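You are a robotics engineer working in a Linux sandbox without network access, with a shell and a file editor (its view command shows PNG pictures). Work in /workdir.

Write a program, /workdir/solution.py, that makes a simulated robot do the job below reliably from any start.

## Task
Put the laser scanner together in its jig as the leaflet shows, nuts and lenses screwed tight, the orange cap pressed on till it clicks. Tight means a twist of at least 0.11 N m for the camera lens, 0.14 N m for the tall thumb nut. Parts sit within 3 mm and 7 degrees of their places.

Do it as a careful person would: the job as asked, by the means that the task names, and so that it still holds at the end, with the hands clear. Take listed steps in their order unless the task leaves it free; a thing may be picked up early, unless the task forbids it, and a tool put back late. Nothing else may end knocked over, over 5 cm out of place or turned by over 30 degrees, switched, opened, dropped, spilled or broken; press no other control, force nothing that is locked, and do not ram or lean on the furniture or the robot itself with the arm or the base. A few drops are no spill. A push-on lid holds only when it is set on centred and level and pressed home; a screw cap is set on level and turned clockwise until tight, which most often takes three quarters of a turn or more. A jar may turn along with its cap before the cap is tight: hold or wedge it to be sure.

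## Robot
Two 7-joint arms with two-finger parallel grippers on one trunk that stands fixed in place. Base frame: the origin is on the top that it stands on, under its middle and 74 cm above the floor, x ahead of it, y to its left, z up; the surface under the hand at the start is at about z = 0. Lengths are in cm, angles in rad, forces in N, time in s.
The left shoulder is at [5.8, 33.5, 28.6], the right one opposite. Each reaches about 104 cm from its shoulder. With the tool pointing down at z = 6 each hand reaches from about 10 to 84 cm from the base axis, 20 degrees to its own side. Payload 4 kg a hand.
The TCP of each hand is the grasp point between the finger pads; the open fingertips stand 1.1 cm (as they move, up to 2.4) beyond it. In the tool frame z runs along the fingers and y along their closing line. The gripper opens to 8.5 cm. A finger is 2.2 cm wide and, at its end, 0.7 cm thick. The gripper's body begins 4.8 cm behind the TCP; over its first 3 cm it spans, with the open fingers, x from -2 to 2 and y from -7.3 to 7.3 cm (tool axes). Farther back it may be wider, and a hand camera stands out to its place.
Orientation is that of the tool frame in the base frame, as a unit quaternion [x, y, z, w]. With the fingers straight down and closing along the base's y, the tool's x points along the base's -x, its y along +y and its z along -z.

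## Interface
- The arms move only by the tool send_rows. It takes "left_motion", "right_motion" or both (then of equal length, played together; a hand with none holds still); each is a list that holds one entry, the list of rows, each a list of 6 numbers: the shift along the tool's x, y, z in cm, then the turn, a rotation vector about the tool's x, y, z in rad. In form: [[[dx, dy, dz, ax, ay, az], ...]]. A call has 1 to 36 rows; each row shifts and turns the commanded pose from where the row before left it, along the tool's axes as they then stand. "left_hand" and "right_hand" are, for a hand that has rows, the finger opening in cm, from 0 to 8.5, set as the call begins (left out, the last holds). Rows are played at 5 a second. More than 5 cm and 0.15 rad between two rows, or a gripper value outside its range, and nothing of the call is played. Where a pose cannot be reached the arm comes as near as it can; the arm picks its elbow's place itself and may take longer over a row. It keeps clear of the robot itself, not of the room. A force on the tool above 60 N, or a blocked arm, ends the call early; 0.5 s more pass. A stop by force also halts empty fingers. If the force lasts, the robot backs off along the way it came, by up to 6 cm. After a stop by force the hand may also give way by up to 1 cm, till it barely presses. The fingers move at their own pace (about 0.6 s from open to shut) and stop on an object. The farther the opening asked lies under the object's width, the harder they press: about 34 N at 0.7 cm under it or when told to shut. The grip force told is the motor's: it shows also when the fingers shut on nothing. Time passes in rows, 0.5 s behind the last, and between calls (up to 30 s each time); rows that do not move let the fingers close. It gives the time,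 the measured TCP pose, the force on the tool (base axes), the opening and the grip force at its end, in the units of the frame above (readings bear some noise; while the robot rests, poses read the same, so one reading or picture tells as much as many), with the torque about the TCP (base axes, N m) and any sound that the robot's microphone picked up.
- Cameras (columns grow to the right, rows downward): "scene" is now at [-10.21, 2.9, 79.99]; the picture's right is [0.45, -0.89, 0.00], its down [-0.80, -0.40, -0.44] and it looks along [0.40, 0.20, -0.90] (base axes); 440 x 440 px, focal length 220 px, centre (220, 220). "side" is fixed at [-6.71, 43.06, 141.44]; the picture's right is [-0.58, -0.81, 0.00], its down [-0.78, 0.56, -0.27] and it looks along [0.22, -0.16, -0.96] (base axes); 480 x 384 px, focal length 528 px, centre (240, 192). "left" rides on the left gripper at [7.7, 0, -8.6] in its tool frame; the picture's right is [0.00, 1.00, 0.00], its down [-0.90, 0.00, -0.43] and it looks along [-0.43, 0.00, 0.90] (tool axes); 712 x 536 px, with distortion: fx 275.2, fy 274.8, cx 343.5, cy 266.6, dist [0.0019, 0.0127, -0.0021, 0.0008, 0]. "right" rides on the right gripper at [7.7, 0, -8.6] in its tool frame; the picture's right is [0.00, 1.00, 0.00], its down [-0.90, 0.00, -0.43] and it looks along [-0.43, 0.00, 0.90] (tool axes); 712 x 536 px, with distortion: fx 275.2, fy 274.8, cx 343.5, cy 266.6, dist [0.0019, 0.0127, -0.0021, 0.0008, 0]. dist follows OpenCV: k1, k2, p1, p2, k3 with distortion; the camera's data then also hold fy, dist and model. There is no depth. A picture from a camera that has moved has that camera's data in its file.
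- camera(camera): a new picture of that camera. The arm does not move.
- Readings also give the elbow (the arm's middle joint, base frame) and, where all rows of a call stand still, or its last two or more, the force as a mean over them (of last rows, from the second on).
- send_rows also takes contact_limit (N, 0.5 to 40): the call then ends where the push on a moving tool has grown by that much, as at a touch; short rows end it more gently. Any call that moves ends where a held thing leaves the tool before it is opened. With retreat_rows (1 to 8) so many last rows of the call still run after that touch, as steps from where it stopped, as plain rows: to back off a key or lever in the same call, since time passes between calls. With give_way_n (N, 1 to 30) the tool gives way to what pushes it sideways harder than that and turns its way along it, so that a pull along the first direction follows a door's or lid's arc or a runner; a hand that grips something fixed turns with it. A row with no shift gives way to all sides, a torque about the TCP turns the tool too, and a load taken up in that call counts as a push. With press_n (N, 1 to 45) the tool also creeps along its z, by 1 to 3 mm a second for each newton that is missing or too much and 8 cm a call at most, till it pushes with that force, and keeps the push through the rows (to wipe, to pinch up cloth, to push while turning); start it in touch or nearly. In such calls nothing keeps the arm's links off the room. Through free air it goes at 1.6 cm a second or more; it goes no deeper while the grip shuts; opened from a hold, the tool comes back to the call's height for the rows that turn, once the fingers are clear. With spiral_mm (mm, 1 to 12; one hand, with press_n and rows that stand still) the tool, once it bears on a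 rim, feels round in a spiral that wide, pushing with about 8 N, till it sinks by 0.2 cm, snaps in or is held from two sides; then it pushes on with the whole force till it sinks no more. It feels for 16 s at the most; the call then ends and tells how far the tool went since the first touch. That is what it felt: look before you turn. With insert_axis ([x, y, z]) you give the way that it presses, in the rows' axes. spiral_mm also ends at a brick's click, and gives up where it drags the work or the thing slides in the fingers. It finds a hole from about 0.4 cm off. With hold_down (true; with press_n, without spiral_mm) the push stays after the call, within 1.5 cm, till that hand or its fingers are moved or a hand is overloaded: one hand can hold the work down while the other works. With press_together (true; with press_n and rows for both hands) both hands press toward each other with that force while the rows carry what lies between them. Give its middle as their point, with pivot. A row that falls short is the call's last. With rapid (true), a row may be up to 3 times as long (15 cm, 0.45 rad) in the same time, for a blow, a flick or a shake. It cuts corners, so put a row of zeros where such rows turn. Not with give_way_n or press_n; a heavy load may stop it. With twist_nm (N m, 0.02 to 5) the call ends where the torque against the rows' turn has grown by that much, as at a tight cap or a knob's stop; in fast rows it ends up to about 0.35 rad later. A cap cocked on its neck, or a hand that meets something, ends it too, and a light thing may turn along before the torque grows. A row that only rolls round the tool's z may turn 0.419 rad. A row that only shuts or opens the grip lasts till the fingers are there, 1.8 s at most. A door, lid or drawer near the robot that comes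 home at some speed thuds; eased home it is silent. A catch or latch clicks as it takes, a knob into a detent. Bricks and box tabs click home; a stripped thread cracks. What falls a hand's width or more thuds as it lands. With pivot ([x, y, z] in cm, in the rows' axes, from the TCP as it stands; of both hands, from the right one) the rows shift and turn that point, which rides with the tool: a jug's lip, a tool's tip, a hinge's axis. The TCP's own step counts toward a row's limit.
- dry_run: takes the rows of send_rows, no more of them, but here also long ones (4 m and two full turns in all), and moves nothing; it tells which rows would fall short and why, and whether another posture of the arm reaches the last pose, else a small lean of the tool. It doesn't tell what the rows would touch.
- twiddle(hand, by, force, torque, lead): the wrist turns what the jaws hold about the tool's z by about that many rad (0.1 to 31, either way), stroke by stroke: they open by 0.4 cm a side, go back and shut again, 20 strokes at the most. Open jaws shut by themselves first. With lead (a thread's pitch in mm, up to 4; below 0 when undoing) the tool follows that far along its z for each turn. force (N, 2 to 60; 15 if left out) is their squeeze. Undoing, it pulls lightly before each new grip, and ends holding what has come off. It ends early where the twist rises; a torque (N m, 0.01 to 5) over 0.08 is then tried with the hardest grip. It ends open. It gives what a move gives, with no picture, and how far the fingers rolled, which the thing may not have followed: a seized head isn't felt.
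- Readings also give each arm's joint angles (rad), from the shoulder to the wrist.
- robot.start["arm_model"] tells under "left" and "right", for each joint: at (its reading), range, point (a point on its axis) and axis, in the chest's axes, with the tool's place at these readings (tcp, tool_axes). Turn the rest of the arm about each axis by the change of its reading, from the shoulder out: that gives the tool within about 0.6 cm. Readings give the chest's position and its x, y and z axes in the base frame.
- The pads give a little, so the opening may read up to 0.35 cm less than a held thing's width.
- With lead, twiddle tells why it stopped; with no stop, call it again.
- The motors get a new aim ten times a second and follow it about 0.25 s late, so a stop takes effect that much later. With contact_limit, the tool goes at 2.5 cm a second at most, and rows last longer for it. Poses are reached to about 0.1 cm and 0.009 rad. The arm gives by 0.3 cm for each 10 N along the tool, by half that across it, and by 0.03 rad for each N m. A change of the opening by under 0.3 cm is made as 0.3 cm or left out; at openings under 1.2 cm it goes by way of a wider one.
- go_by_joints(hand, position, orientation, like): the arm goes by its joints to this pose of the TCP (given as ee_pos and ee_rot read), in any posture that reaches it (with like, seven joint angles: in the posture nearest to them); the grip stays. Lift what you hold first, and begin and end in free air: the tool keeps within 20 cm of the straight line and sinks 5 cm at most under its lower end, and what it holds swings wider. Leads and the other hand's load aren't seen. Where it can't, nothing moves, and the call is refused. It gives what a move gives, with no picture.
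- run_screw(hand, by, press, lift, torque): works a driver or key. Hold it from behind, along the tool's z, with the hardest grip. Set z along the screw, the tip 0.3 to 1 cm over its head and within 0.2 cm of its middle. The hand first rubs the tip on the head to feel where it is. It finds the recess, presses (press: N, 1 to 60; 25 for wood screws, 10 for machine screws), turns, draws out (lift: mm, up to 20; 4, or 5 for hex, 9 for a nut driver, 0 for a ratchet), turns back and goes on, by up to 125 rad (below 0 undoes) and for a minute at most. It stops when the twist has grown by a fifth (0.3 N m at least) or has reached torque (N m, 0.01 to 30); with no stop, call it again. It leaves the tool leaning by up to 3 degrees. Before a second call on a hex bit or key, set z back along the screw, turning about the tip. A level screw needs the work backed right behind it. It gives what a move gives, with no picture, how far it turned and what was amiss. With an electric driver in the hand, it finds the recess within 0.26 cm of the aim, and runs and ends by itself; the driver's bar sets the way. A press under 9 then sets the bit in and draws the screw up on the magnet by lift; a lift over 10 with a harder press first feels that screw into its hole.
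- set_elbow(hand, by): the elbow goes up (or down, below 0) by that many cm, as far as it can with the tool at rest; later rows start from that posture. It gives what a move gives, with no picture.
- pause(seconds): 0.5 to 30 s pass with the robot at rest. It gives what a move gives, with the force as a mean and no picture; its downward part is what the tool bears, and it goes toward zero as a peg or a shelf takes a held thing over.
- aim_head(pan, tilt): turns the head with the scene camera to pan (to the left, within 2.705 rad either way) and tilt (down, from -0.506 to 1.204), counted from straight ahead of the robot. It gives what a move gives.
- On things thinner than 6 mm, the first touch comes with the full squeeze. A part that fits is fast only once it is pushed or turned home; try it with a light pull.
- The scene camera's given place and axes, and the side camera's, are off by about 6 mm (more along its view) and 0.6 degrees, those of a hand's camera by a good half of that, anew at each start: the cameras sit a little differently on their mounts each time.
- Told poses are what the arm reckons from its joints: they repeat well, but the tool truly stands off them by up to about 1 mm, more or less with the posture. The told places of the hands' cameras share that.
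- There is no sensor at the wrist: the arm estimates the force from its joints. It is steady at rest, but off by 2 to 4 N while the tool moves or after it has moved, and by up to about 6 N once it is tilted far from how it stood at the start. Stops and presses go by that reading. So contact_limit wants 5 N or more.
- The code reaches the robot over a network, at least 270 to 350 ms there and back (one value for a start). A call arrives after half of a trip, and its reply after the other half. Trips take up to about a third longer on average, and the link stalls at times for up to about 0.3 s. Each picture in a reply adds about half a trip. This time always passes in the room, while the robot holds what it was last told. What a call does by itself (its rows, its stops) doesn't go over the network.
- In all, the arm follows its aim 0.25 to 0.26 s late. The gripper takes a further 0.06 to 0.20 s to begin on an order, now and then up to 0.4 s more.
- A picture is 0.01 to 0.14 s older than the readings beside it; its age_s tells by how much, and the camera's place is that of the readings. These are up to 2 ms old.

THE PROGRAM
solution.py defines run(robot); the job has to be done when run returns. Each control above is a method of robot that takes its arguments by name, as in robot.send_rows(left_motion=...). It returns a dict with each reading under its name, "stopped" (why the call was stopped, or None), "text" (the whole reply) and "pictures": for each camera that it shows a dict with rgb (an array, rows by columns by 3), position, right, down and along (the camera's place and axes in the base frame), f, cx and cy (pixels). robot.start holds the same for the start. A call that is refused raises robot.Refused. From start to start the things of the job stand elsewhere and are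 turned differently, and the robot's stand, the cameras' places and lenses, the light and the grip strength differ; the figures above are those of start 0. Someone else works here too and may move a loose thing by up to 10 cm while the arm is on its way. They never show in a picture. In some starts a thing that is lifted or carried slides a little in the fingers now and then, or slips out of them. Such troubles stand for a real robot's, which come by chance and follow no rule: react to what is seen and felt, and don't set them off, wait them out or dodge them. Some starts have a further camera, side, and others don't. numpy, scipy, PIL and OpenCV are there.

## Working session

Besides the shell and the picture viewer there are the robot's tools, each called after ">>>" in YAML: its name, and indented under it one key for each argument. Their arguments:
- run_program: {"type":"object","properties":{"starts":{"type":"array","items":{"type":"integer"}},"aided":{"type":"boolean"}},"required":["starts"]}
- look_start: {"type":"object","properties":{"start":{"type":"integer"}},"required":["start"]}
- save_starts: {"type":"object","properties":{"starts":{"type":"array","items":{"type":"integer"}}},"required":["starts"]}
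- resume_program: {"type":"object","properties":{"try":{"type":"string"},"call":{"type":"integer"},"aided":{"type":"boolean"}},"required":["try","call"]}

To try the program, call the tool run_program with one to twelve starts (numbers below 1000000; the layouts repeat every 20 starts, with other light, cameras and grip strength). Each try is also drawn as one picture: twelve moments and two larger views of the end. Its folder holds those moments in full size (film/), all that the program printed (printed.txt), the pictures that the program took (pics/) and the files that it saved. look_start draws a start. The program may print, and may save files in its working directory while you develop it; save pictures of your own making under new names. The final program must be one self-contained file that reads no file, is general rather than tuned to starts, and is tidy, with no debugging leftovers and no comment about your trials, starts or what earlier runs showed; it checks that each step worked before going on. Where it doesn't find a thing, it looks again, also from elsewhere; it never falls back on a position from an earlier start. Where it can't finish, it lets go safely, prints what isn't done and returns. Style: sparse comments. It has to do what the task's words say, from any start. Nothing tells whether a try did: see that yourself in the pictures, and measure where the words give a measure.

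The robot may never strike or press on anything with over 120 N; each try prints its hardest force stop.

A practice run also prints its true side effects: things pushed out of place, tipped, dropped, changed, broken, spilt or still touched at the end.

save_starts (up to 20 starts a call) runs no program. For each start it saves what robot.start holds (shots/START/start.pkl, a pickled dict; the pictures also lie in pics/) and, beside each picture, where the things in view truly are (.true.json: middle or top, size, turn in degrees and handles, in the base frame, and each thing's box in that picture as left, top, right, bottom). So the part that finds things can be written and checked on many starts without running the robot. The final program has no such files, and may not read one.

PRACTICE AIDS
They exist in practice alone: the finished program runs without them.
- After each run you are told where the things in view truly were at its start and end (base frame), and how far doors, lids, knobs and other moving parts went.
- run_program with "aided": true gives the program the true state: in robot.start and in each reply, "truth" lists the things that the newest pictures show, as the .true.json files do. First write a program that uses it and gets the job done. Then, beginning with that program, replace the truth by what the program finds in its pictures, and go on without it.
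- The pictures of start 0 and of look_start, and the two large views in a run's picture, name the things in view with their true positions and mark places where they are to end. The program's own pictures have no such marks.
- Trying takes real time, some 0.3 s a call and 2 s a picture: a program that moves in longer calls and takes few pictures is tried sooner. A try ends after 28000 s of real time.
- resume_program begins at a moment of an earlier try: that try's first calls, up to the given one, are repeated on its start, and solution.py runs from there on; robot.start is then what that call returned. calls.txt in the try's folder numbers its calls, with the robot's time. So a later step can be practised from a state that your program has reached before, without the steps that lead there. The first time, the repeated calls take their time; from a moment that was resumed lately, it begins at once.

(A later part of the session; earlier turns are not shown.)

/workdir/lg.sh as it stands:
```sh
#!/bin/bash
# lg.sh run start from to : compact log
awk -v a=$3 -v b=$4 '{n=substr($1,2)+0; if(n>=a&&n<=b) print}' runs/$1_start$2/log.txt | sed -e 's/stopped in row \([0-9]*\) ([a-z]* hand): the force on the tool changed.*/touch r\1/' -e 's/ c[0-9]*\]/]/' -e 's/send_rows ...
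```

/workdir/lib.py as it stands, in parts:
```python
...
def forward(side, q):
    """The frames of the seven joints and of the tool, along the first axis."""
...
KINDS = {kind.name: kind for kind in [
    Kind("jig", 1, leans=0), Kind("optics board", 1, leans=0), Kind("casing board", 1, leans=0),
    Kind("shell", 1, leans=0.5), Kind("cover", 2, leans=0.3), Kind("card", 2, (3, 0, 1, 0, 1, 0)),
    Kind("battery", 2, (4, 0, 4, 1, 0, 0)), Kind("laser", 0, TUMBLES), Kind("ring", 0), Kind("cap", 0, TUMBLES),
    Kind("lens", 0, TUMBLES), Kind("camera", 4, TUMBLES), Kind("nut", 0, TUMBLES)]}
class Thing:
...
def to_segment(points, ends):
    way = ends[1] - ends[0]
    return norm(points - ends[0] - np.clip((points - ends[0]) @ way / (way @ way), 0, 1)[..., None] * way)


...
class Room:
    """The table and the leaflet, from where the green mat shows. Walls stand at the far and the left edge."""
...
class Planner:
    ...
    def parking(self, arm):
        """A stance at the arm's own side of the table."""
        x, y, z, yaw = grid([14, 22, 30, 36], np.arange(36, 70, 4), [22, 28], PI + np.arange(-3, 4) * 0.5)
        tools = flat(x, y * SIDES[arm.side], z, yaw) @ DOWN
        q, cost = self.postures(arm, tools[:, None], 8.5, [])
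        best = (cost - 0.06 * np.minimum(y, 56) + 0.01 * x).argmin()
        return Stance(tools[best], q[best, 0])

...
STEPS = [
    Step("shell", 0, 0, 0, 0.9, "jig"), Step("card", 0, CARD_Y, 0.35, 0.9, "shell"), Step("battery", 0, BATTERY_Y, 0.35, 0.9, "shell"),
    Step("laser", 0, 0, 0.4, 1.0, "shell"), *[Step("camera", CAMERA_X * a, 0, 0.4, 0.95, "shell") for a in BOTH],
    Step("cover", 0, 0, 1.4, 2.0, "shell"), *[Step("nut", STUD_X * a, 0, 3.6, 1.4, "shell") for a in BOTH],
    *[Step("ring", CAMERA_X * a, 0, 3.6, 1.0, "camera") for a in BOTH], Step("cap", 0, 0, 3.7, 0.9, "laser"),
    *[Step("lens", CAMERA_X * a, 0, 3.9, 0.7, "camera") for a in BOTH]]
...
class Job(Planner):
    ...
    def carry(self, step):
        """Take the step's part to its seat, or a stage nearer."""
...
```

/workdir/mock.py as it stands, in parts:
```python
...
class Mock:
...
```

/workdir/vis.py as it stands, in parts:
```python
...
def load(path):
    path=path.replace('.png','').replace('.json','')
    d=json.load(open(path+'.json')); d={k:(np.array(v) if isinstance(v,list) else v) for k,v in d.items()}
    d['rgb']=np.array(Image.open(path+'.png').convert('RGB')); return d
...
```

>>> run_program:
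  starts: [2,6,8,10,12,13,14,15,16,19]
  aided: true

```text
start 2: the program ran to its end; ended at 1837 s after 597 calls; force stops 0; side effects: none; picture: runs/015_start2/film.png
truly, at the start (base frame, cm): assembly jig middle [28.1, 23.5, 1.2], turned -178.0 degrees; back shell middle [37.3, 48.8, 4.1], turned 85.0 degrees; circuit card middle [20.1, 43.5, 2.1], turned -96.0 degrees; front cover middle [29.1, 50.9, 1.9], turned 91.0 degrees; laser module middle [16.3, -8.4, 0.9], turned 91.0 degrees; camera module middle [45.4, -3.9, 2.6], turned 117.0 degrees; lamp ring middle [42.1, 6.0, 1.0], turned 176.0 degrees; camera module middle [33.4, -16.8, 2.9], turned 22.0 degrees; lamp ring middle [34.7, -5.4, 1.3], turned -1.0 degrees; camera lens middle [29.1, -10.7, 2.5], turned 176.0 degrees; tall thumb nut middle [28.5, -16.6, 2.0], turned -66.0 degrees; camera lens middle [34.6, 1.6, 2.5], turned 100.0 degrees; tall thumb nut middle [24.3, -4.3, 2.0], turned -85.0 degrees; laser window cap middle [20.1, -3.5, 1.5], turned 110.0 degrees; optics parts board middle [31.4, -7.0, 1.0], turned -90.0 degrees; laser scanner leaflet middle [56.4, 21.0, 13.3], turned -90.0 degrees
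truly, at the end (base frame, cm): assembly jig middle [28.1, 23.5, 1.2], turned -178.0 degrees; back shell middle [28.8, 23.6, 4.0], turned -178.0 degrees; circuit card middle [28.2, 21.7, 3.2], turned 2.0 degrees; front cover middle [28.1, 23.5, 4.0], turned 2.0 degrees; laser module middle [28.1, 23.5, 4.0], turned -167.0 degrees; camera module middle [20.9, 23.3, 4.0], turned -88.0 degrees; lamp ring middle [35.3, 23.7, 5.6], turned 143.0 degrees; camera module middle [35.3, 23.7, 4.0], turned 92.0 degrees; lamp ring middle [20.9, 23.4, 5.6], turned -33.0 degrees; camera lens middle [35.3, 23.7, 7.1], turned 167.0 degrees; tall thumb nut middle [25.0, 23.5, 6.2], turned -47.0 degrees; camera lens middle [20.9, 23.3, 7.1], turned 112.0 degrees; tall thumb nut middle [31.2, 23.6, 6.2], turned 0.0 degrees; laser window cap middle [28.1, 23.5, 5.9], turned 39.0 degrees; casing parts board middle [30.6, 47.9, 0.8], turned -96.0 degrees

start 6: the program ran to its end; ended at 969 s after 362 calls; force stops 0; side effects: none; picture: runs/015_start6/film.png
truly, at the start (base frame, cm): assembly jig middle [34.4, 2.6, 1.2], turned -24.0 degrees; back shell middle [47.1, 44.2, 3.9], turned 71.0 degrees; flat battery middle [20.2, 45.1, 0.5], turned -110.0 degrees; circuit card middle [23.3, 34.9, 2.1], turned -104.0 degrees; front cover middle [31.2, 38.3, 1.9], turned -90.0 degrees; laser module middle [45.2, -33.6, 2.9], turned -60.0 degrees; camera module middle [24.4, -27.9, 2.9], turned 146.0 degrees; lamp ring middle [38.4, -14.5, 1.3], turned -90.0 degrees; camera module middle [50.7, -30.8, 2.5], turned -75.0 degrees; lamp ring middle [34.7, -31.1, 1.3], turned 113.0 degrees; camera lens middle [18.8, -10.9, 1.4], turned 89.0 degrees; tall thumb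 nut middle [27.2, -40.9, 1.1], turned -141.0 degrees; camera lens middle [27.4, -19.1, 2.5], turned -39.0 degrees; tall thumb nut middle [34.3, -23.2, 2.0], turned 44.0 degrees; laser window cap middle [47.9, -21.1, 1.5], turned -168.0 degrees; laser scanner leaflet middle [62.1, 3.9, 13.3], turned -90.0 degrees
truly, at the end (base frame, cm): assembly jig middle [34.4, 2.6, 1.2], turned -24.0 degrees; back shell middle [33.8, 2.9, 4.0], turned -25.0 degrees; flat battery middle [33.7, 0.9, 3.2], turned 156.0 degrees; circuit card middle [35.2, 4.3, 3.2], turned 155.0 degrees; front cover middle [34.5, 2.7, 4.0], turned -24.0 degrees; laser module middle [34.4, 2.6, 4.0], turned -47.0 degrees; camera module middle [27.9, 5.6, 4.0], turned 156.0 degrees; lamp ring middle [38.4, -14.5, 1.3], turned -90.0 degrees; camera module middle [41.0, -0.4, 4.0], turned -115.0 degrees; lamp ring middle [34.7, -31.1, 1.3], turned 113.0 degrees; camera lens middle [18.8, -10.9, 1.4], turned 89.0 degrees; tall thumb nut middle [27.3, -41.0, 1.1], turned -141.0 degrees; camera lens middle [27.4, -19.1, 2.5], turned -39.0 degrees; tall thumb nut middle [37.2, 1.3, 6.2], turned 0.0 degrees; laser window cap middle [47.9, -21.1, 1.5], turned -168.0 degrees; casing parts board middle [34.4, 38.0, 0.8], turned -104.0 degrees
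Not done: nut, ring, ring, cap, lens, lens; DEV CAP the left arm refused: it found no way there; nothing moved.

start 8: the program ran to its end; ended at 2211 s after 770 calls; force stops 0; side effects: none; picture: runs/015_start8/film.png
truly, at the start (base frame, cm): assembly jig middle [29.5, 25.8, 1.2], turned -109.0 degrees; back shell middle [47.8, 64.9, 3.8], turned 122.0 degrees; flat battery middle [25.4, 58.6, 2.1], turned -3.0 degrees; circuit card middle [24.7, 52.2, 2.1], turned -92.0 degrees; front cover middle [33.8, 57.4, 1.9], turned -92.0 degrees; laser module middle [39.7, -11.7, 2.9], turned -68.0 degrees; camera module middle [45.8, 9.0, 2.9], turned 47.0 degrees; lamp ring middle [36.5, 3.2, 1.3], turned 76.0 degrees; camera module middle [53.0, -0.3, 1.5], turned 9.0 degrees; lamp ring middle [39.6, -6.0, 1.3], turned -117.0 degrees; camera lens middle [32.8, -7.4, 2.5], turned 47.0 degrees; tall thumb nut middle [22.7, 1.6, 1.2], turned 141.0 degrees; camera lens middle [30.0, -18.7, 1.4], turned -177.0 degrees; tall thumb nut middle [24.9, -5.6, 2.0], turned 84.0 degrees; laser window cap middle [22.5, 8.7, 1.1], turned 17.0 degrees; optics parts board middle [36.4, -2.0, 1.0], turned -90.0 degrees
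truly, at the end (base frame, cm): 
Not done: lens; DEV too many surveys.

start 10: the program ran to its end; ended at 1953 s after 675 calls; force stops 0; side effects: none; picture: runs/015_start10/film.png
truly, at the start (base frame, cm): assembly jig middle [28.4, 8.9, 1.2], turned -5.0 degrees; back shell middle [42.7, 37.4, 4.0], turned 82.0 degrees; flat battery middle [16.0, 34.8, 0.5], turned 91.0 degrees; circuit card middle [21.4, 23.5, 2.1], turned -90.0 degrees; front cover middle [31.6, 36.8, 1.9], turned 90.0 degrees; laser module middle [16.1, -18.5, 0.9], turned 91.0 degrees; camera module middle [14.7, -26.6, 1.5], turned 90.0 degrees; lamp ring middle [33.1, -15.2, 1.3], turned -13.0 degrees; camera module middle [26.6, -16.0, 2.9], turned -45.0 degrees; lamp ring middle [25.9, -26.1, 1.3], turned 128.0 degrees; camera lens middle [43.8, -20.6, 2.5], turned 104.0 degrees; tall thumb nut middle [43.6, -15.6, 2.0], turned -171.0 degrees; camera lens middle [47.4, -27.4, 1.4], turned 92.0 degrees; tall thumb nut middle [38.7, -23.4, 2.0], turned 27.0 degrees; laser window cap middle [26.7, -39.6, 1.2], turned -65.0 degrees; laser scanner leaflet middle [57.2, 2.7, 13.3], turned -90.0 degrees
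truly, at the end (base frame, cm): assembly jig middle [28.4, 8.9, 1.2], turned -5.0 degrees; back shell middle [27.7, 9.0, 4.0], turned -5.0 degrees; flat battery middle [28.2, 7.1, 3.2], turned -5.0 degrees; circuit card middle [28.5, 10.8, 3.2], turned 175.0 degrees; front cover middle [28.4, 8.9, 4.0], turned -5.0 degrees; laser module middle [28.4, 8.9, 4.0], turned -103.0 degrees; camera module middle [21.2, 9.6, 4.0], turned -5.0 degrees; lamp ring middle [35.5, 8.3, 5.6], turned -19.0 degrees; camera module middle [35.6, 8.3, 4.0], turned -4.0 degrees; lamp ring middle [21.3, 9.5, 5.6], turned 140.0 degrees; camera lens middle [35.6, 8.3, 7.1], turned -178.0 degrees; tall thumb nut middle [31.5, 8.6, 6.2], turned 129.0 degrees; camera lens middle [32.8, -7.1, 1.4], turned 129.0 degrees; tall thumb nut middle [25.3, 9.2, 6.2], turned 16.0 degrees; laser window cap middle [28.4, 8.9, 5.9], turned 170.0 degrees; casing parts board middle [31.4, 29.0, 0.8], turned -90.0 degrees
Not done: lens; DEV CAP the lens is no longer there.

start 12: the program ran to its end; ended at 1190 s after 455 calls; force stops 0; side effects: none; picture: runs/015_start12/film.png
truly, at the start (base frame, cm): assembly jig middle [29.4, 27.0, 1.2], turned 35.0 degrees; back shell middle [44.4, 60.2, 3.5], turned -89.0 degrees; flat battery middle [17.1, 64.2, 0.5], turned -91.0 degrees; circuit card middle [21.7, 48.3, 2.1], turned -89.0 degrees; front cover middle [30.6, 54.0, 1.9], turned -89.0 degrees; laser module middle [21.0, 12.1, 0.9], turned -1.0 degrees; camera module middle [36.4, -2.0, 2.9], turned 114.0 degrees; lamp ring middle [33.7, 7.9, 1.3], turned -48.0 degrees; camera module middle [27.7, 5.1, 2.9], turned -13.0 degrees; lamp ring middle [28.8, -13.7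, 1.3], turned -180.0 degrees; camera lens middle [13.8, -11.0, 1.4], turned -92.0 degrees; tall thumb nut middle [28.9, -6.8, 2.0], turned -13.0 degrees; camera lens middle [40.4, -11.0, 2.5], turned -177.0 degrees; tall thumb nut middle [41.1, 14.4, 1.1], turned -70.0 degrees; laser window cap middle [19.9, -4.3, 1.5], turned 178.0 degrees; optics parts board middle [31.4, -2.0, 1.0], turned -90.0 degrees
truly, at the end (base frame, cm): assembly jig middle [29.4, 27.0, 1.2], turned 35.0 degrees; back shell middle [28.8, 26.6, 4.0], turned 35.0 degrees; flat battery middle [30.5, 25.5, 3.2], turned 36.0 degrees; front cover middle [29.5, 27.0, 4.0], turned -145.0 degrees; laser module middle [29.4, 27.0, 4.0], turned 159.0 degrees; camera module middle [23.6, 22.8, 4.0], turned 125.0 degrees; lamp ring middle [33.7, 7.9, 1.3], turned -48.0 degrees; camera module middle [35.3, 31.2, 4.0], turned -55.0 degrees; lamp ring middle [28.8, -13.7, 1.3], turned -180.0 degrees; camera lens middle [13.8, -11.0, 1.4], turned -92.0 degrees; tall thumb nut middle [31.9, 28.8, 6.2], turned 11.0 degrees; camera lens middle [40.4, -11.0, 2.5], turned -177.0 degrees; tall thumb nut middle [35.2, 15.8, 1.1], turned -79.0 degrees; laser window cap middle [19.9, -4.3, 1.5], turned 178.0 degrees; casing parts board middle [31.6, 54.0, 0.8], turned -89.0 degrees
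Not done: nut, ring, ring, cap, lens, lens; DEV CAP the nut is no longer there.

start 13: the program ran to its end; ended at 553 s after 207 calls; force stops 0; side effects: none; picture: runs/015_start13/film.png
truly, at the start (base frame, cm): assembly jig middle [26.5, 2.1, 1.2], turned 174.0 degrees; back shell middle [34.2, 33.7, 4.1], turned -93.0 degrees; flat battery middle [25.0, 27.2, 2.1], turned 53.0 degrees; circuit card middle [15.4, 29.0, 2.1], turned -93.0 degrees; front cover middle [23.5, 43.9, 1.9], turned -78.0 degrees; laser module middle [32.5, -30.2, 2.9], turned 129.0 degrees; camera module middle [37.4, -17.9, 2.9], turned -76.0 degrees; lamp ring middle [38.6, -26.8, 1.3], turned 55.0 degrees; camera module middle [15.2, -23.0, 2.9], turned -10.0 degrees; lamp ring middle [22.6, -20.8, 1.3], turned 140.0 degrees; camera lens middle [29.7, -16.4, 2.5], turned -175.0 degrees; tall thumb nut middle [26.8, -9.0, 1.2], turned 113.0 degrees; camera lens middle [23.3, -27.0, 2.5], turned 161.0 degrees; tall thumb nut middle [8.5, -12.2, 1.2], turned -144.0 degrees; laser window cap middle [35.6, -12.5, 1.5], turned -6.0 degrees; laser scanner leaflet middle [52.7, 5.9, 13.3], turned -88.0 degrees
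truly, at the end (base frame, cm): assembly jig middle [26.5, 2.1, 1.2], turned 174.0 degrees; back shell middle [27.3, 2.0, 4.0], turned 174.0 degrees; flat battery middle [25.0, 27.2, 2.1], turned 53.0 degrees; circuit card middle [25.3, 9.1, 0.2], turned -167.0 degrees; front cover middle [23.5, 43.9, 1.9], turned -78.0 degrees; laser module middle [32.5, -30.2, 2.9], turned 129.0 degrees; camera module middle [37.4, -17.9, 2.9], turned -76.0 degrees; lamp ring middle [38.6, -26.8, 1.3], turned 55.0 degrees; camera module middle [15.2, -23.0, 2.9], turned -10.0 degrees; lamp ring middle [22.6, -20.8, 1.3], turned 140.0 degrees; camera lens middle [29.7, -16.4, 2.5], turned -175.0 degrees; tall thumb nut middle [26.8, -9.0, 1.2], turned 113.0 degrees; camera lens middle [23.3, -27.0, 2.5], turned 161.0 degrees; tall thumb nut middle [8.5, -12.2, 1.2], turned -144.0 degrees; laser window cap middle [35.6, -12.5, 1.5], turned -6.0 degrees; casing parts board middle [25.7, 34.0, 0.8], turned -93.0 degrees
Not done: card, battery, laser, camera, camera, cover, nut, nut, ring, ring, cap, lens, lens; DEV CAP the fingers missed the card.

start 14: the program ran to its end; ended at 1936 s after 705 calls; force stops 0; side effects: none; picture: runs/015_start14/film.png
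truly, at the start (base frame, cm): assembly jig middle [31.1, 10.8, 1.2], turned -165.0 degrees; back shell middle [44.0, 35.2, 4.1], turned -90.0 degrees; flat battery middle [22.7, 43.6, 2.1], turned -114.0 degrees; circuit card middle [25.5, 29.5, 2.1], turned -90.0 degrees; front cover middle [32.0, 45.3, 1.9], turned 107.0 degrees; laser module middle [46.1, -16.5, 2.9], turned 178.0 degrees; camera module middle [41.1, -35.6, 2.4], turned 74.0 degrees; lamp ring middle [39.5, -9.7, 1.3], turned 174.0 degrees; camera module middle [33.4, -20.5, 2.9], turned -65.0 degrees; lamp ring middle [36.3, -30.0, 1.3], turned 26.0 degrees; camera lens middle [51.1, -27.6, 1.4], turned -99.0 degrees; tall thumb nut middle [23.4, -25.7, 2.0], turned -90.0 degrees; camera lens middle [22.9, -31.2, 2.5], turned -167.0 degrees; tall thumb nut middle [47.2, -4.2, 1.2], turned -24.0 degrees; laser window cap middle [29.6, -25.4, 1.5], turned 102.0 degrees; laser scanner leaflet middle [62.3, 11.6, 13.3], turned -92.0 degrees
truly, at the end (base frame, cm): assembly jig middle [31.1, 10.8, 1.2], turned -165.0 degrees; back shell middle [31.8, 11.0, 4.0], turned -165.0 degrees; flat battery middle [30.7, 12.6, 3.2], turned 15.0 degrees; circuit card middle [31.6, 9.0, 3.2], turned -165.0 degrees; front cover middle [31.1, 10.8, 4.0], turned 14.0 degrees; laser module middle [31.2, 10.8, 4.0], turned -126.0 degrees; camera module middle [24.2, 9.0, 4.0], turned -164.0 degrees; lamp ring middle [24.2, 8.9, 5.6], turned -118.0 degrees; camera module middle [38.1, 12.6, 4.0], turned -75.0 degrees; lamp ring middle [38.1, 12.5, 5.6], turned 46.0 degrees; camera lens middle [38.9, -0.9, 1.4], turned -162.0 degrees; tall thumb nut middle [34.1, 11.6, 6.2], turned -142.0 degrees; camera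 lens middle [24.2, 9.0, 7.1], turned -163.0 degrees; tall thumb nut middle [28.1, 10.0, 6.2], turned 16.0 degrees; laser window cap middle [31.2, 10.8, 5.9], turned -140.0 degrees; casing parts board middle [35.5, 35.0, 0.8], turned -90.0 degrees
Not done: lens; DEV CAP the lens is no longer there.

start 15: the program ran to its end; ended at 1458 s after 475 calls; force stops 0; side effects: none; picture: runs/015_start15/film.png
truly, at the start (base frame, cm): assembly jig middle [35.6, 19.1, 1.2], turned 31.0 degrees; back shell middle [47.9, 53.3, 4.0], turned 54.0 degrees; flat battery middle [29.2, 55.7, 2.1], turned 69.0 degrees; circuit card middle [24.5, 43.0, 2.1], turned -96.0 degrees; front cover middle [34.0, 47.4, 1.9], turned -96.0 degrees; laser module middle [52.4, -16.1, 0.9], turned 90.0 degrees; camera module middle [42.2, -16.3, 2.9], turned -114.0 degrees; lamp ring middle [35.7, -2.8, 1.3], turned -131.0 degrees; camera module middle [33.4, -17.6, 2.9], turned -94.0 degrees; lamp ring middle [22.9, -20.2, 1.1], turned -161.0 degrees; camera lens middle [24.7, -0.6, 2.5], turned -44.0 degrees; tall thumb nut middle [30.7, -23.5, 2.0], turned -89.0 degrees; camera lens middle [27.4, -10.0, 2.5], turned -88.0 degrees; tall thumb nut middle [53.4, -19.7, 1.1], turned 89.0 degrees; laser window cap middle [46.4, -24.9, 1.1], turned -105.0 degrees; laser scanner leaflet middle [62.3, 18.2, 13.3], turned -92.0 degrees
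truly, at the end (base frame, cm): assembly jig middle [35.6, 19.1, 1.2], turned 31.0 degrees; back shell middle [35.0, 18.7, 4.0], turned 31.0 degrees; flat battery middle [36.5, 17.5, 3.2], turned 31.0 degrees; circuit card middle [34.6, 20.7, 3.2], turned -149.0 degrees; front cover middle [35.7, 19.1, 4.0], turned -149.0 degrees; laser module middle [35.6, 19.1, 4.0], turned 34.0 degrees; camera module middle [41.8, 22.8, 4.0], turned -59.0 degrees; lamp ring middle [35.7, -2.8, 1.3], turned -131.0 degrees; camera module middle [29.4, 15.4, 4.0], turned -59.0 degrees; lamp ring middle [22.9, -20.2, 1.1], turned -161.0 degrees; camera lens middle [24.7, -0.6, 2.5], turned -44.0 degrees; tall thumb nut middle [38.2, 20.7, 6.2], turned -22.0 degrees; camera lens middle [27.4, -10.0, 2.5], turned -88.0 degrees; tall thumb nut middle [53.4, -19.7, 1.1], turned 89.0 degrees; laser window cap middle [46.4, -24.9, 1.1], turned -104.0 degrees; casing parts board middle [35.0, 47.3, 0.8], turned -96.0 degrees
Not done: nut, ring, ring, cap, lens, lens; DEV too many surveys.

start 16: the program ran to its end; ended at 1899 s after 751 calls; force stops 0; side effects: none; picture: runs/015_start16/film.png
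truly, at the start (base frame, cm): assembly jig middle [31.9, 12.3, 1.2], turned -37.0 degrees; back shell middle [43.5, 48.5, 3.6], turned -71.0 degrees; flat battery middle [15.2, 45.9, 0.5], turned -64.0 degrees; circuit card middle [21.1, 33.5, 2.1], turned -89.0 degrees; front cover middle [30.0, 39.1, 1.9], turned -89.0 degrees; laser module middle [23.8, -29.2, 2.9], turned 157.0 degrees; camera module middle [19.3, -28.5, 2.9], turned -9.0 degrees; lamp ring middle [17.9, -22.4, 1.2], turned -165.0 degrees; camera module middle [40.7, -6.2, 2.9], turned 128.0 degrees; lamp ring middle [30.5, -22.5, 1.3], turned -101.0 degrees; camera lens middle [26.1, -10.8, 2.5], turned 140.0 degrees; tall thumb nut middle [32.2, -4.2, 1.2], turned -170.0 degrees; camera lens middle [36.3, -16.5, 2.5], turned -50.0 degrees; tall thumb nut middle [23.5, -21.1, 2.0], turned 117.0 degrees; laser window cap middle [16.9, -9.0, 1.0], turned 75.0 degrees; laser scanner leaflet middle [57.7, 10.8, 13.3], turned -90.0 degrees
truly, at the end (base frame, cm): assembly jig middle [31.9, 12.3, 1.2], turned -37.0 degrees; back shell middle [32.6, 11.8, 4.4], turned 143.0 degrees; flat battery middle [33.1, 13.7, 3.5], turned 143.0 degrees; circuit card middle [31.0, 10.9, 3.5], turned 143.0 degrees; front cover middle [30.0, 36.1, 1.9], turned -89.0 degrees; laser module middle [32.0, 12.2, 4.4], turned -164.0 degrees; camera module middle [47.2, 69.9, 1.5], turned 134.0 degrees; lamp ring middle [17.9, -22.4, 1.2], turned -165.0 degrees; camera module middle [26.3, 16.5, 4.1], turned 143.0 degrees; lamp ring middle [30.5, -22.5, 1.3], turned -101.0 degrees; camera lens middle [26.1, -10.8, 2.5], turned 140.0 degrees; tall thumb nut middle [32.2, -4.2, 1.2], turned -170.0 degrees; camera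 lens middle [36.3, -16.5, 2.5], turned -50.0 degrees; tall thumb nut middle [23.5, -21.1, 2.0], turned 117.0 degrees; laser window cap middle [16.9, -9.0, 1.0], turned 75.0 degrees; casing parts board middle [31.0, 39.1, 0.8], turned -89.0 degrees
Not done: camera, cover, nut, nut, ring, ring, cap, lens, lens; DEV CAP the camera slipped out.

start 19: the program ran to its end; ended at 1629 s after 514 calls; force stops 0; side effects: none; picture: runs/015_start19/film.png
truly, at the start (base frame, cm): assembly jig middle [29.1, -1.0, 1.2], turned -170.0 degrees; back shell middle [44.8, 36.8, 4.1], turned -90.0 degrees; flat battery middle [24.4, 46.4, 2.1], turned 48.0 degrees; circuit card middle [26.4, 31.1, 2.1], turned -90.0 degrees; front cover middle [35.3, 36.6, 1.9], turned -90.0 degrees; laser module middle [30.9, -29.0, 2.9], turned -138.0 degrees; camera module middle [50.7, -19.3, 2.6], turned 125.0 degrees; lamp ring middle [34.2, -13.2, 1.3], turned 128.0 degrees; camera module middle [45.5, -13.7, 2.9], turned -76.0 degrees; lamp ring middle [24.5, -30.4, 1.3], turned -13.0 degrees; camera lens middle [32.2, -23.8, 2.5], turned -36.0 degrees; tall thumb nut middle [17.9, -21.4, 1.1], turned 10.0 degrees; camera lens middle [29.8, -33.6, 2.5], turned 89.0 degrees; tall thumb nut middle [40.9, -18.8, 2.0], turned 148.0 degrees; laser window cap middle [44.3, -25.9, 1.5], turned 77.0 degrees; laser scanner leaflet middle [63.0, 5.6, 13.3], turned -89.0 degrees
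truly, at the end (base frame, cm): assembly jig middle [29.1, -1.0, 1.2], turned -170.0 degrees; back shell middle [29.8, -0.9, 4.0], turned -171.0 degrees; flat battery middle [28.8, 0.8, 3.2], turned 9.0 degrees; circuit card middle [29.4, -2.8, 3.2], turned -170.0 degrees; front cover middle [29.1, -1.0, 4.0], turned -171.0 degrees; laser module middle [29.1, -1.0, 4.0], turned -101.0 degrees; camera module middle [36.2, 0.2, 4.0], turned -79.0 degrees; lamp ring middle [22.0, -2.2, 5.6], turned 155.0 degrees; camera module middle [22.0, -2.2, 4.0], turned 9.0 degrees; lamp ring middle [36.2, 0.1, 5.6], turned -24.0 degrees; camera lens middle [22.0, -2.2, 7.1], turned -35.0 degrees; tall thumb nut middle [32.2, -0.5, 6.2], turned 71.0 degrees; camera lens middle [36.2, 0.2, 7.1], turned 59.0 degrees; tall thumb nut middle [26.1, -1.5, 6.2], turned 45.0 degrees; laser window cap middle [29.1, -1.0, 5.9], turned 161.0 degrees; casing parts board middle [36.3, 36.6, 0.8], turned -90.0 degrees
```

```bash
cd /workdir; for s in 2 6 8 10 12 13 14 15 16 19; do echo "== $s"; grep -E "!!!|SLID|survey|Trace|clearing" runs/015_start$s/log.txt | sed -e 's/ c[0-9]*\]/]/' -e "s/'//g" -e 's/assemble, advance, carry, //' -e 's/  */ /g' | cut -c1-130 | head -12; done
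```

```text
== 2
[387 t1035] survey
[578 t1692] held SLID moved [-0.07 0. 0.54] [ 0. 0. -0.] lens [35.24 23.77 8.52] tilt 0 | true tilt 0 err [-0.06 -0.03 -0.18]
== 6
[349 t943] !!! SETBACK Setback the left arm refused: it found no way there; nothing moved @ [set_down, travel, fly, swing, call]
[350 t943] !!! SETBACK Setback the left arm refused: it found no way there; nothing moved @ [assemble, advance, put_aside, set_dow
[351 t943] !!! SETBACK Setback the left arm refused: it found no way there; nothing moved @ [assemble, advance, put_aside, set_dow
[352 t943] !!! SETBACK Setback the left arm refused: it found no way there; nothing moved @ [assemble, advance, put_aside, set_dow
[353 t943] !!! SETBACK Setback the left arm refused: it found no way there; nothing moved @ [assemble, advance, put_aside, set_dow
== 8
[91 t252] !!! SETBACK Slip the card slipped out @ [insert, hover, travel, fly, move, rows, call]
[264 t601] !!! SETBACK Setback the left arm refused: it found no way there; nothing moved @ [set_down, travel, fly, swing, call]
[322 t736] !!! SETBACK Slip the cover slipped out @ [insert, hover, travel, fly, swing, call]
[390 t1048] survey
[423 t1131] !!! SETBACK Setback the nut is no longer there @ [pick]
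[430 t1143] survey
[617 t1806] !!! SETBACK Setback the lens is no longer there @ [pick]
[633 t1847] !!! SETBACK Setback the fingers missed the lens @ [pick]
[643 t1875] !!! SETBACK Setback the lens is no longer there @ [pick]
[643 t1875] survey
[698 t2014] survey
[719 t2069] survey
== 10
[126 t317] !!! SETBACK Setback the left arm refused: it found no way there; nothing moved @ [set_down, travel, fly, swing, call]
[610 t1762] !!! SETBACK Setback the lens is no longer there @ [pick]
[620 t1789] !!! SETBACK Setback the lens is no longer there @ [pick]
[631 t1815] !!! SETBACK Setback the lens is no longer there @ [pick]
[631 t1815] survey
[662 t1911] !!! SETBACK Setback the lens is no longer there @ [pick]
[672 t1943] !!! SETBACK Setback the lens is no longer there @ [pick]
== 12
[335 t740] !!! SETBACK Setback the fingers missed the nut @ [pick]
[384 t1007] !!! SETBACK Setback the nut is no longer there @ [pick]
[394 t1027] !!! SETBACK Setback the nut is no longer there @ [pick]
[405 t1057] !!! SETBACK Setback the nut is no longer there @ [pick]
[405 t1057] survey
[442 t1152] !!! SETBACK Setback the nut is no longer there @ [pick]
[452 t1181] !!! SETBACK Setback the nut is no longer there @ [pick]
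== 13
[61 t195] !!! SETBACK Slip the shell slipped out @ [insert, hover, travel, fly, swing, call]
[112 t306] !!! SETBACK Slip the card slipped out @ [insert, hover, travel, fly, swing, call]
[134 t358] !!! SETBACK Setback the fingers missed the card @ [pick]
[150 t389] !!! SETBACK Setback the fingers missed the card @ [pick]
[150 t389] survey
[190 t505] !!! SETBACK Setback the fingers missed the card @ [pick]
[205 t546] !!! SETBACK Setback the fingers missed the card @ [pick]
== 14
[60 t178] !!! SETBACK Slip the shell slipped out @ [insert, hover, travel, fly, swing, call]
[84 t232] !!! SETBACK Slip the shell slipped out @ [insert, hover, travel, fly, swing, call]
[304 t665] !!! SETBACK Slip the cover slipped out @ [insert, hover, travel, fly, swing, call]
[612 t1720] !!! SETBACK Setback the lens is no longer there @ [pick]
[622 t1737] !!! SETBACK Setback the lens is no longer there @ [pick]
[632 t1767] !!! SETBACK Setback the lens is no longer there @ [pick]
[632 t1767] survey
[662 t1825] survey
[691 t1896] !!! SETBACK Setback the lens is no longer there @ [pick]
[701 t1924] !!! SETBACK Setback the lens is no longer there @ [pick]
== 15
[346 t1056] survey
[368 t1120] survey
[388 t1188] survey
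[410 t1237] survey
[430 t1301] survey
[452 t1387] survey
[473 t1445] !!! SETBACK Setback no nut is to be found @ [locate]
== 16
[77 t229] !!! SETBACK Setback the shell is not in its place @ [assemble, advance]
[119 t334] held SLID moved [-0.18 0. 0.08] [ 0. 5. -0.] shell [31.78 12.58 6.14] tilt 5 | true tilt 5 err [ 0.04 0.16 -0.16] dyaw 
[132 t369] held SLID moved [-0.17 -0.02 0.07] [-0. 5. -0.] shell [31.88 12.6 6.18] tilt 5 | true tilt 5 err [ 0.03 0.18 -0.12] dya
[133 t372] !!! SETBACK Slip the shell slipped out @ [insert, hover, travel, fly, move, rows, call]
[166 t454] held SLID moved [-0.17 -0. 0.02] [-0. 5. -0.] shell [31.81 12.53 6.16] tilt 5 | true tilt 5 err [ 0.07 0.11 -0.14] dyaw
[180 t491] held SLID moved [-0.19 0.02 0.06] [1. 6. 0.] shell [31.82 12.48 6.21] tilt 6 | true tilt 6 err [ 0.08 0.16 -0.09] dyaw 
[200 t544] verdict False !!! REVIEW WRONG
[200 t544] !!! SETBACK Setback the shell is not in its place @ [assemble, advance]
[286 t766] verdict True !!! REVIEW WRONG
[302 t800] !!! SETBACK Slip the battery slipped out @ [set_down, travel, fly, swing, call]
[343 t887] !!! SETBACK Slip the battery slipped out @ [set_down, travel, fly, move, rows, call]
[391 t993] !!! SETBACK Slip the battery slipped out @ [insert, hover, travel, fly, swing, call]
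== 19
```

```bash
cd /workdir && ./lg.sh 015 6 338 362 200; tail -22 runs/015_start6/calls.txt | cut -c1-260; ./lg.sh 015 8 256 268 170 | grep -v find; ./lg.sh 015 10 119 130 170
```

```text
[339 t923] find [nut, lens] pics [82, 83, 84]
[339 t923] 0.48 nut [27.29 -40.99 1.06] tilt 90 | true tilt 90 err [0.09 -0.09 -0.04]
[339 t923] plan left w2.2 play 1.4 cost 4.4 lean 53 hold [-0.21 -0. 2.24] table [33.35 15.83 2.81] lean 38
[339 t923] pick
[340 t926] . left {left_hand: 3.6} p [27.32 -40.61 16.77] F [0.9 -0.8 -0.4] w 3.63 g 0.1 
[343 t933] fit pick 0.27 pics [85] moved [0.08 0.02 -0.01] 0.5deg nut [27.37 -40.96 1.05] tilt 90 | true tilt 90 err [0.17 -0.06 -0.05]
[344 t935] . left {contact_limit: 20} p [24.34 -37.09 4.99] F [-2.5 -1.7 3.4] w 3.63 g 0.0 
[345 t938] . left {contact_limit: 8} p [26.32 -39.59 2.59] F [-1.9 -1.2 2.8] w 3.63 g 0.0 
[346 t939] . left {left_hand: 0.0} p [26.29 -39.59 2.61] F [-2.1 -0.9 2.7] w 2.12 g 27.8 
[347 t941] set_down
[349 t943] REFUSED go_by_joints it found no way there; nothing moved
[349 t943] !!! SETBACK Setback the left arm refused: it found no way there; nothing moved @ [assemble, advance, carry, set_down, travel, fly, swing, call]
[349 t943] put_aside
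[349 t943] set_down
[350 t943] REFUSED go_by_joints it found no way there; nothing moved
[350 t943] !!! SETBACK Setback the left arm refused: it found no way there; nothing moved @ [assemble, advance, put_aside, set_down, travel, fly, swing, call]
[350 t943] put_aside
[350 t943] set_down
[351 t943] REFUSED go_by_joints it found no way there; nothing moved
[351 t943] !!! SETBACK Setback the left arm refused: it found no way there; nothing moved @ [assemble, advance, put_aside, set_down, travel, fly, swing, call]
[351 t943] put_aside
[351 t943] set_down
[352 t943] REFUSED go_by_joints it found no way there; nothing moved
[352 t943] !!! SETBACK Setback the left arm refused: it found no way there; nothing moved @ [assemble, advance, put_aside, set_down, travel, fly, swing, call]
[352 t943] put_aside
[352 t943] set_down
[353 t943] REFUSED go_by_joints it found no way there; nothing moved
[353 t943] !!! SETBACK Setback the left arm refused: it found no way there; nothing moved @ [assemble, advance, put_aside, set_down, travel, fly, swing, call]
[353 t943] put_aside
[353 t943] set_down
[354 t943] REFUSED go_by_joints it found no way there; nothing moved
[355 t951] . left {contact_limit: 8} p [26.36 -39.7 2.6 ] F [-1.8 -1.4 1.6] w 2.12 g 28.0 STOP touch r22
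[356 t953] . left {left_hand: 3.0} p [26.31 -39.66 2.6 ] F [-1.4 -0.6 2. ] w 3.04 g 0.0 
[362 t969] . left {contact_limit: 20} p [13.95 56.04 21.98] F [-0.4 -0.7 2.1] w 3.04 g 0.0 
[362 t969] END placed 8 rss 345
335 915.7 s camera
336 919.4 s go_by_joints
337 919.7 s camera
338 923.1 s go_by_joints
339 923.4 s camera
340 926.3 s send_rows
341 929.8 s go_by_joints
342 932.9 s go_by_joints
343 933.3 s camera
344 935.2 s send_rows
345 937.7 s send_rows
346 939.3 s send_rows
347 941.0 s send_rows
348 942.6 s send_rows
349 951.1 s send_rows
350 952.6 s send_rows
351 954.2 s send_rows
352 956.6 s send_rows
353 960.0 s go_by_joints
354 963.4 s go_by_joints
355 966.7 s go_by_joints
356 968.8 s send_rows
[258 t591] fit pick 0.23 pics [71] moved [-0.01 -0.08 -0.04] 1.7deg camera [41.1 17.68 1.46] tilt 89 | true tilt 90 err [0.1 -0.02 -0.04] dyaw 2.9
[259 t593] . left {contact_limit: 20} p [40.45 20.45 6.61] F [-3.3 1.8 2.8] w 4.39 g 0.0 
[260 t596] . left {contact_limit: 8} p [40.88 18.18 3.48] F [-2.3 0.1 2.6] w 4.39 g 0.0 
[261 t598] . left {left_hand: 0.0} p [40.9 18.2 3.5] F [-2.8 -0.2 2.8] w 3.0 g 39.0 
[262 t600] set_down
[264 t601] REFUSED go_by_joints it found no way there; nothing moved
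[264 t601] !!! SETBACK Setback the left arm refused: it found no way there; nothing moved @ [assemble, advance, carry, set_down, travel, fly, swing, call]
[264 t601] put_aside
[264 t601] set_down
[120 t307] fit pick 0.49 pics [36] moved [0.08 0.08 -0.01] 0.2deg battery [16.18 35.01 0.49] tilt 90 | true tilt 90 err [0.18 0.21 -0.01] dyaw -1.4
[121 t309] . left {contact_limit: 20} p [19.12 34.9 5.68] F [0.2 0.3 1.3] w 8.52 g 0.0 
[122 t312] . left {contact_limit: 8} p [17.17 34.87 2.23] F [-0.3 0.4 2. ] w 8.52 g 0.0 
[123 t313] . left {left_hand: 0.0} p [17.16 34.91 2.26] F [0. 0.2 5.3] w 6.99 g 31.1 
[124 t315] set_down
[126 t317] REFUSED go_by_joints it found no way there; nothing moved
[126 t317] !!! SETBACK Setback the left arm refused: it found no way there; nothing moved @ [assemble, advance, carry, set_down, travel, fly, swing, call]
[126 t317] put_aside
[126 t317] set_down
[129 t325] . left {contact_limit: 20} p [25.72 -5.48 6.17] F [-1.8 0.9 0.2] w 6.99 g 30.7 
[130 t327] . left {contact_limit: 10} p [25.73 -5.48 3.66] F [-0.4 1.1 1.8] w 6.99 g 30.7 
```

```bash
cd /workdir && cat > st.py <<'E'
from mock import *
import os
def restore(d,n,cls=Dry):
    fs=sorted(glob.glob(f'/workdir/runs/{d}/state*.pkl'),key=lambda f:int(os.path.basename(f)[5:-4]))
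    f=[f for f in fs if int(os.path.basename(f)[5:-4])<=n][-1]; st=pickle.load(open(f,'rb'))
    rb=Mock(int(d.split('start')[1])%20); j=cls(rb); j.t0=0
    for k in('fixed','placed','loose'): setattr(j,k,[Thing(KINDS[n],T,m) for n,T,m in st[k]])
    j.room=Room.__new__(Room); j.room.__dict__.update(st['room'])
    for a,dd in zip(j.arms,st['arms']):
        a.mount[:]=dd['mount']; a.is_parked=dd['is_parked']; a.parking=j.parking(a); a.pose=a.told=dd['pose']; a.q=dd['q']; rb.q[a.side]=a.q; rb.T[a.side]=a.pose
    return j
E
cat > t35.py <<'E'
from st import *
g=Mock.go_by_joints
def gb(s,hand,position,orientation,like):
    path=np.linspace(s.q[hand],like,30); F=forward(hand,path); P=F[7][:,:3,3]
    dev=to_segment(P,P[[0,-1]]).max(); sink=min(P[0,2],P[-1,2])-P[:,2].min()
    if JJ.arms[hand=='right'].held: print('   swing',P[0],P[-1],f'dev {dev:.1f} sink {sink:.1f} dq',path[-1]-path[0],'q',path[0])
    return g(s,hand,position,orientation,like)
Mock.go_by_joints=gb
for d,n in(('015_start6',339),('015_start8',258),('015_start10',120)):
    for rep in range(3):
        JJ=j=restore(d,n); print(d)
        try: j.carry(STEPS[len(j.placed)])
        except Setback as e: print(e)
E
python t35.py | cut -c1-200
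```

```text
015_start6
  nut      tilt 90 at [ 27.33 -40.98   1.08] left w2.2 play 1.4 cost 6.8 lean 33 -> table [ 41.86 -45.43   2.25] lean 60 tilt 0 t15 cpu6
   swing [ 27.16 -39.96   6.5 ] [ 41.86 -45.43   6.25] dev 2.3 sink 0.0 dq [-0.31  0.24  0.01 -0.16  1.12 -0.79 -3.41] q [ 1.29  0.97 -0.01  1.29  0.11  0.31  2.51]
015_start6
  nut      tilt 90 at [ 27.33 -40.98   1.08] left w2.2 play 1.4 cost 6.7 lean 33 -> table [ 41.52 -50.13   2.25] lean 60 tilt 0 t15 cpu8
   swing [ 27.16 -39.96   6.5 ] [ 41.52 -50.13   6.25] dev 1.7 sink 0.3 dq [-0.12  0.27  0.02 -0.24 -0.23 -0.49 -2.41] q [ 1.29  0.97 -0.01  1.29  0.11  0.31  2.51]
015_start6
  nut      tilt 90 at [ 27.33 -40.98   1.08] left w2.2 play 1.4 cost 6.7 lean 33 -> table [ 41.51 -48.67   2.25] lean 60 tilt 0 t15 cpu9
   swing [ 27.16 -39.96   6.5 ] [ 41.51 -48.67   6.25] dev 1.7 sink 0.3 dq [-0.12  0.24  0.01 -0.17 -0.2  -0.54 -2.43] q [ 1.29  0.97 -0.01  1.29  0.11  0.31  2.51]
015_start8
  camera   tilt 90 at [41.08 17.76  1.5 ] left w3.0 play 1.4 cost 2.6 lean 38 -> table [27.51 78.77  2.74] lean 52 tilt 0 t26 cpu12
   swing [40.96 18.39 24.7 ] [37.02 70.82  9.61] dev 4.8 sink 0.0 dq [-0.79  0.33 -0.06  0.02  1.08 -0.93  0.46] q [-0.03  0.19  0.11  2.1  -0.83  1.01 -1.1 ]
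   swing [37.02 70.82  9.61] [27.51 78.77  6.74] dev 4.3 sink 0.4 dq [-0.79  0.33 -0.06  0.02  1.08 -0.93  0.46] q [-0.82  0.51  0.05  2.12  0.24  0.07 -0.64]
015_start8
  camera   tilt 90 at [41.08 17.76  1.5 ] left w3.0 play 1.4 cost 2.6 lean 38 -> table [39.12 76.66  2.74] lean 52 tilt 0 t26 cpu14
   swing [40.96 18.39 21.7 ] [41.29 61.71  8.65] dev 3.2 sink 0.0 dq [-0.61  0.25 -0.07  0.03  0.87 -0.85  0.43] q [-0.04  0.25  0.1   2.15 -0.89  0.94 -1.  ]
   swing [41.29 61.71  8.65] [39.12 76.66  9.74] dev 1.3 sink 0.4 dq [-0.61  0.25 -0.08  0.03  0.87 -0.85  0.43] q [-0.65  0.5   0.03  2.18 -0.02  0.08 -0.57]
015_start8
  camera   tilt 90 at [41.08 17.76  1.5 ] left w3.0 play 1.4 cost 2.7 lean 38 -> table [44.83 24.48  2.74] lean 52 tilt 0 t26 cpu16
   swing [40.96 18.39 21.7 ] [46.98 43.45 16.71] dev 3.7 sink 1.1 dq [-0.14 -0.   -0.04  0.05  0.93 -0.63  0.08] q [-0.04  0.25  0.1   2.15 -0.89  0.94 -1.  ]
   swing [46.98 43.45 16.71] [57.31 42.41 24.54] dev 4.1 sink 0.0 dq [-0.14 -0.   -0.05  0.05  0.93 -0.63  0.08] q [-0.18  0.25  0.06  2.2   0.03  0.3  -0.92]
   swing [57.31 42.41 24.54] [44.83 24.48 24.74] dev 3.5 sink 0.0 dq [-0.14 -0.   -0.05  0.05  0.93 -0.63  0.08] q [-0.33  0.24  0.02  2.25  0.96 -0.33 -0.83]
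015_start10
  battery  tilt 90 at [16.13 34.91  0.5 ] left w7.0 play 1.4 cost 8.3 lean 30 -> table [22.49 -5.71  2.21] lean 60 tilt 0 t25 cpu19
   swing [17.08 34.91  5.46] [30.86 22.6  12.81] dev 2.2 sink 0.0 dq [ 0.76  0.06 -0.22 -0.5   0.43  0.65 -1.27] q [-0.08  0.59 -0.01  2.45  0.07  0.62  0.  ]
   swing [30.86 22.6  12.81] [22.49 -5.71 30.21] dev 5.0 sink 0.0 dq [ 0.76  0.06 -0.22 -0.5   0.43  0.65 -1.27] q [ 0.68  0.65 -0.23  1.95  0.51  1.28 -1.26]
   swing [22.49 -5.71 30.21] [22.49 -5.71  6.21] dev 1.6 sink 0.0 dq [ 0.04  0.41  0.07  0.09  0.06 -0.32 -0.37] q [ 1.44  0.71 -0.46  1.45  0.94  1.93 -2.53]
015_start10
  battery  tilt 90 at [16.13 34.91  0.5 ] left w7.0 play 1.4 cost 8.3 lean 30 -> table [38.72 -5.98  2.21] lean 60 tilt 0 t25 cpu21
   swing [17.08 34.91 11.46] [37.53 10.72 11.55] dev 3.4 sink 2.9 dq [ 0.72 -0.06  0.07 -0.04 -0.59 -0.78  0.28] q [-0.09  0.38 -0.02  2.4   0.06  0.88  0.02]
   swing [37.53 10.72 11.55] [38.72 -5.98 27.21] dev 3.2 sink 0.0 dq [ 0.72 -0.06  0.07 -0.04 -0.59 -0.78  0.28] q [ 0.62  0.32  0.05  2.36 -0.54  0.11  0.3 ]
015_start10
  battery  tilt 90 at [16.13 34.91  0.5 ] left w7.0 play 1.4 cost 8.3 lean 30 -> table [43.32 -3.02  2.21] lean 60 tilt 0 t25 cpu23
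   swing [17.08 34.91 11.46] [39.24 12.18 11.54] dev 3.2 sink 2.9 dq [ 0.66 -0.05  0.07 -0.06 -0.6  -0.77  0.28] q [-0.09  0.38 -0.02  2.4   0.06  0.88  0.02]
   swing [39.24 12.18 11.54] [43.32 -3.02 27.21] dev 3.1 sink 0.0 dq [ 0.66 -0.05  0.07 -0.06 -0.6  -0.77  0.28] q [ 0.57  0.33  0.05  2.34 -0.54  0.11  0.31]
```

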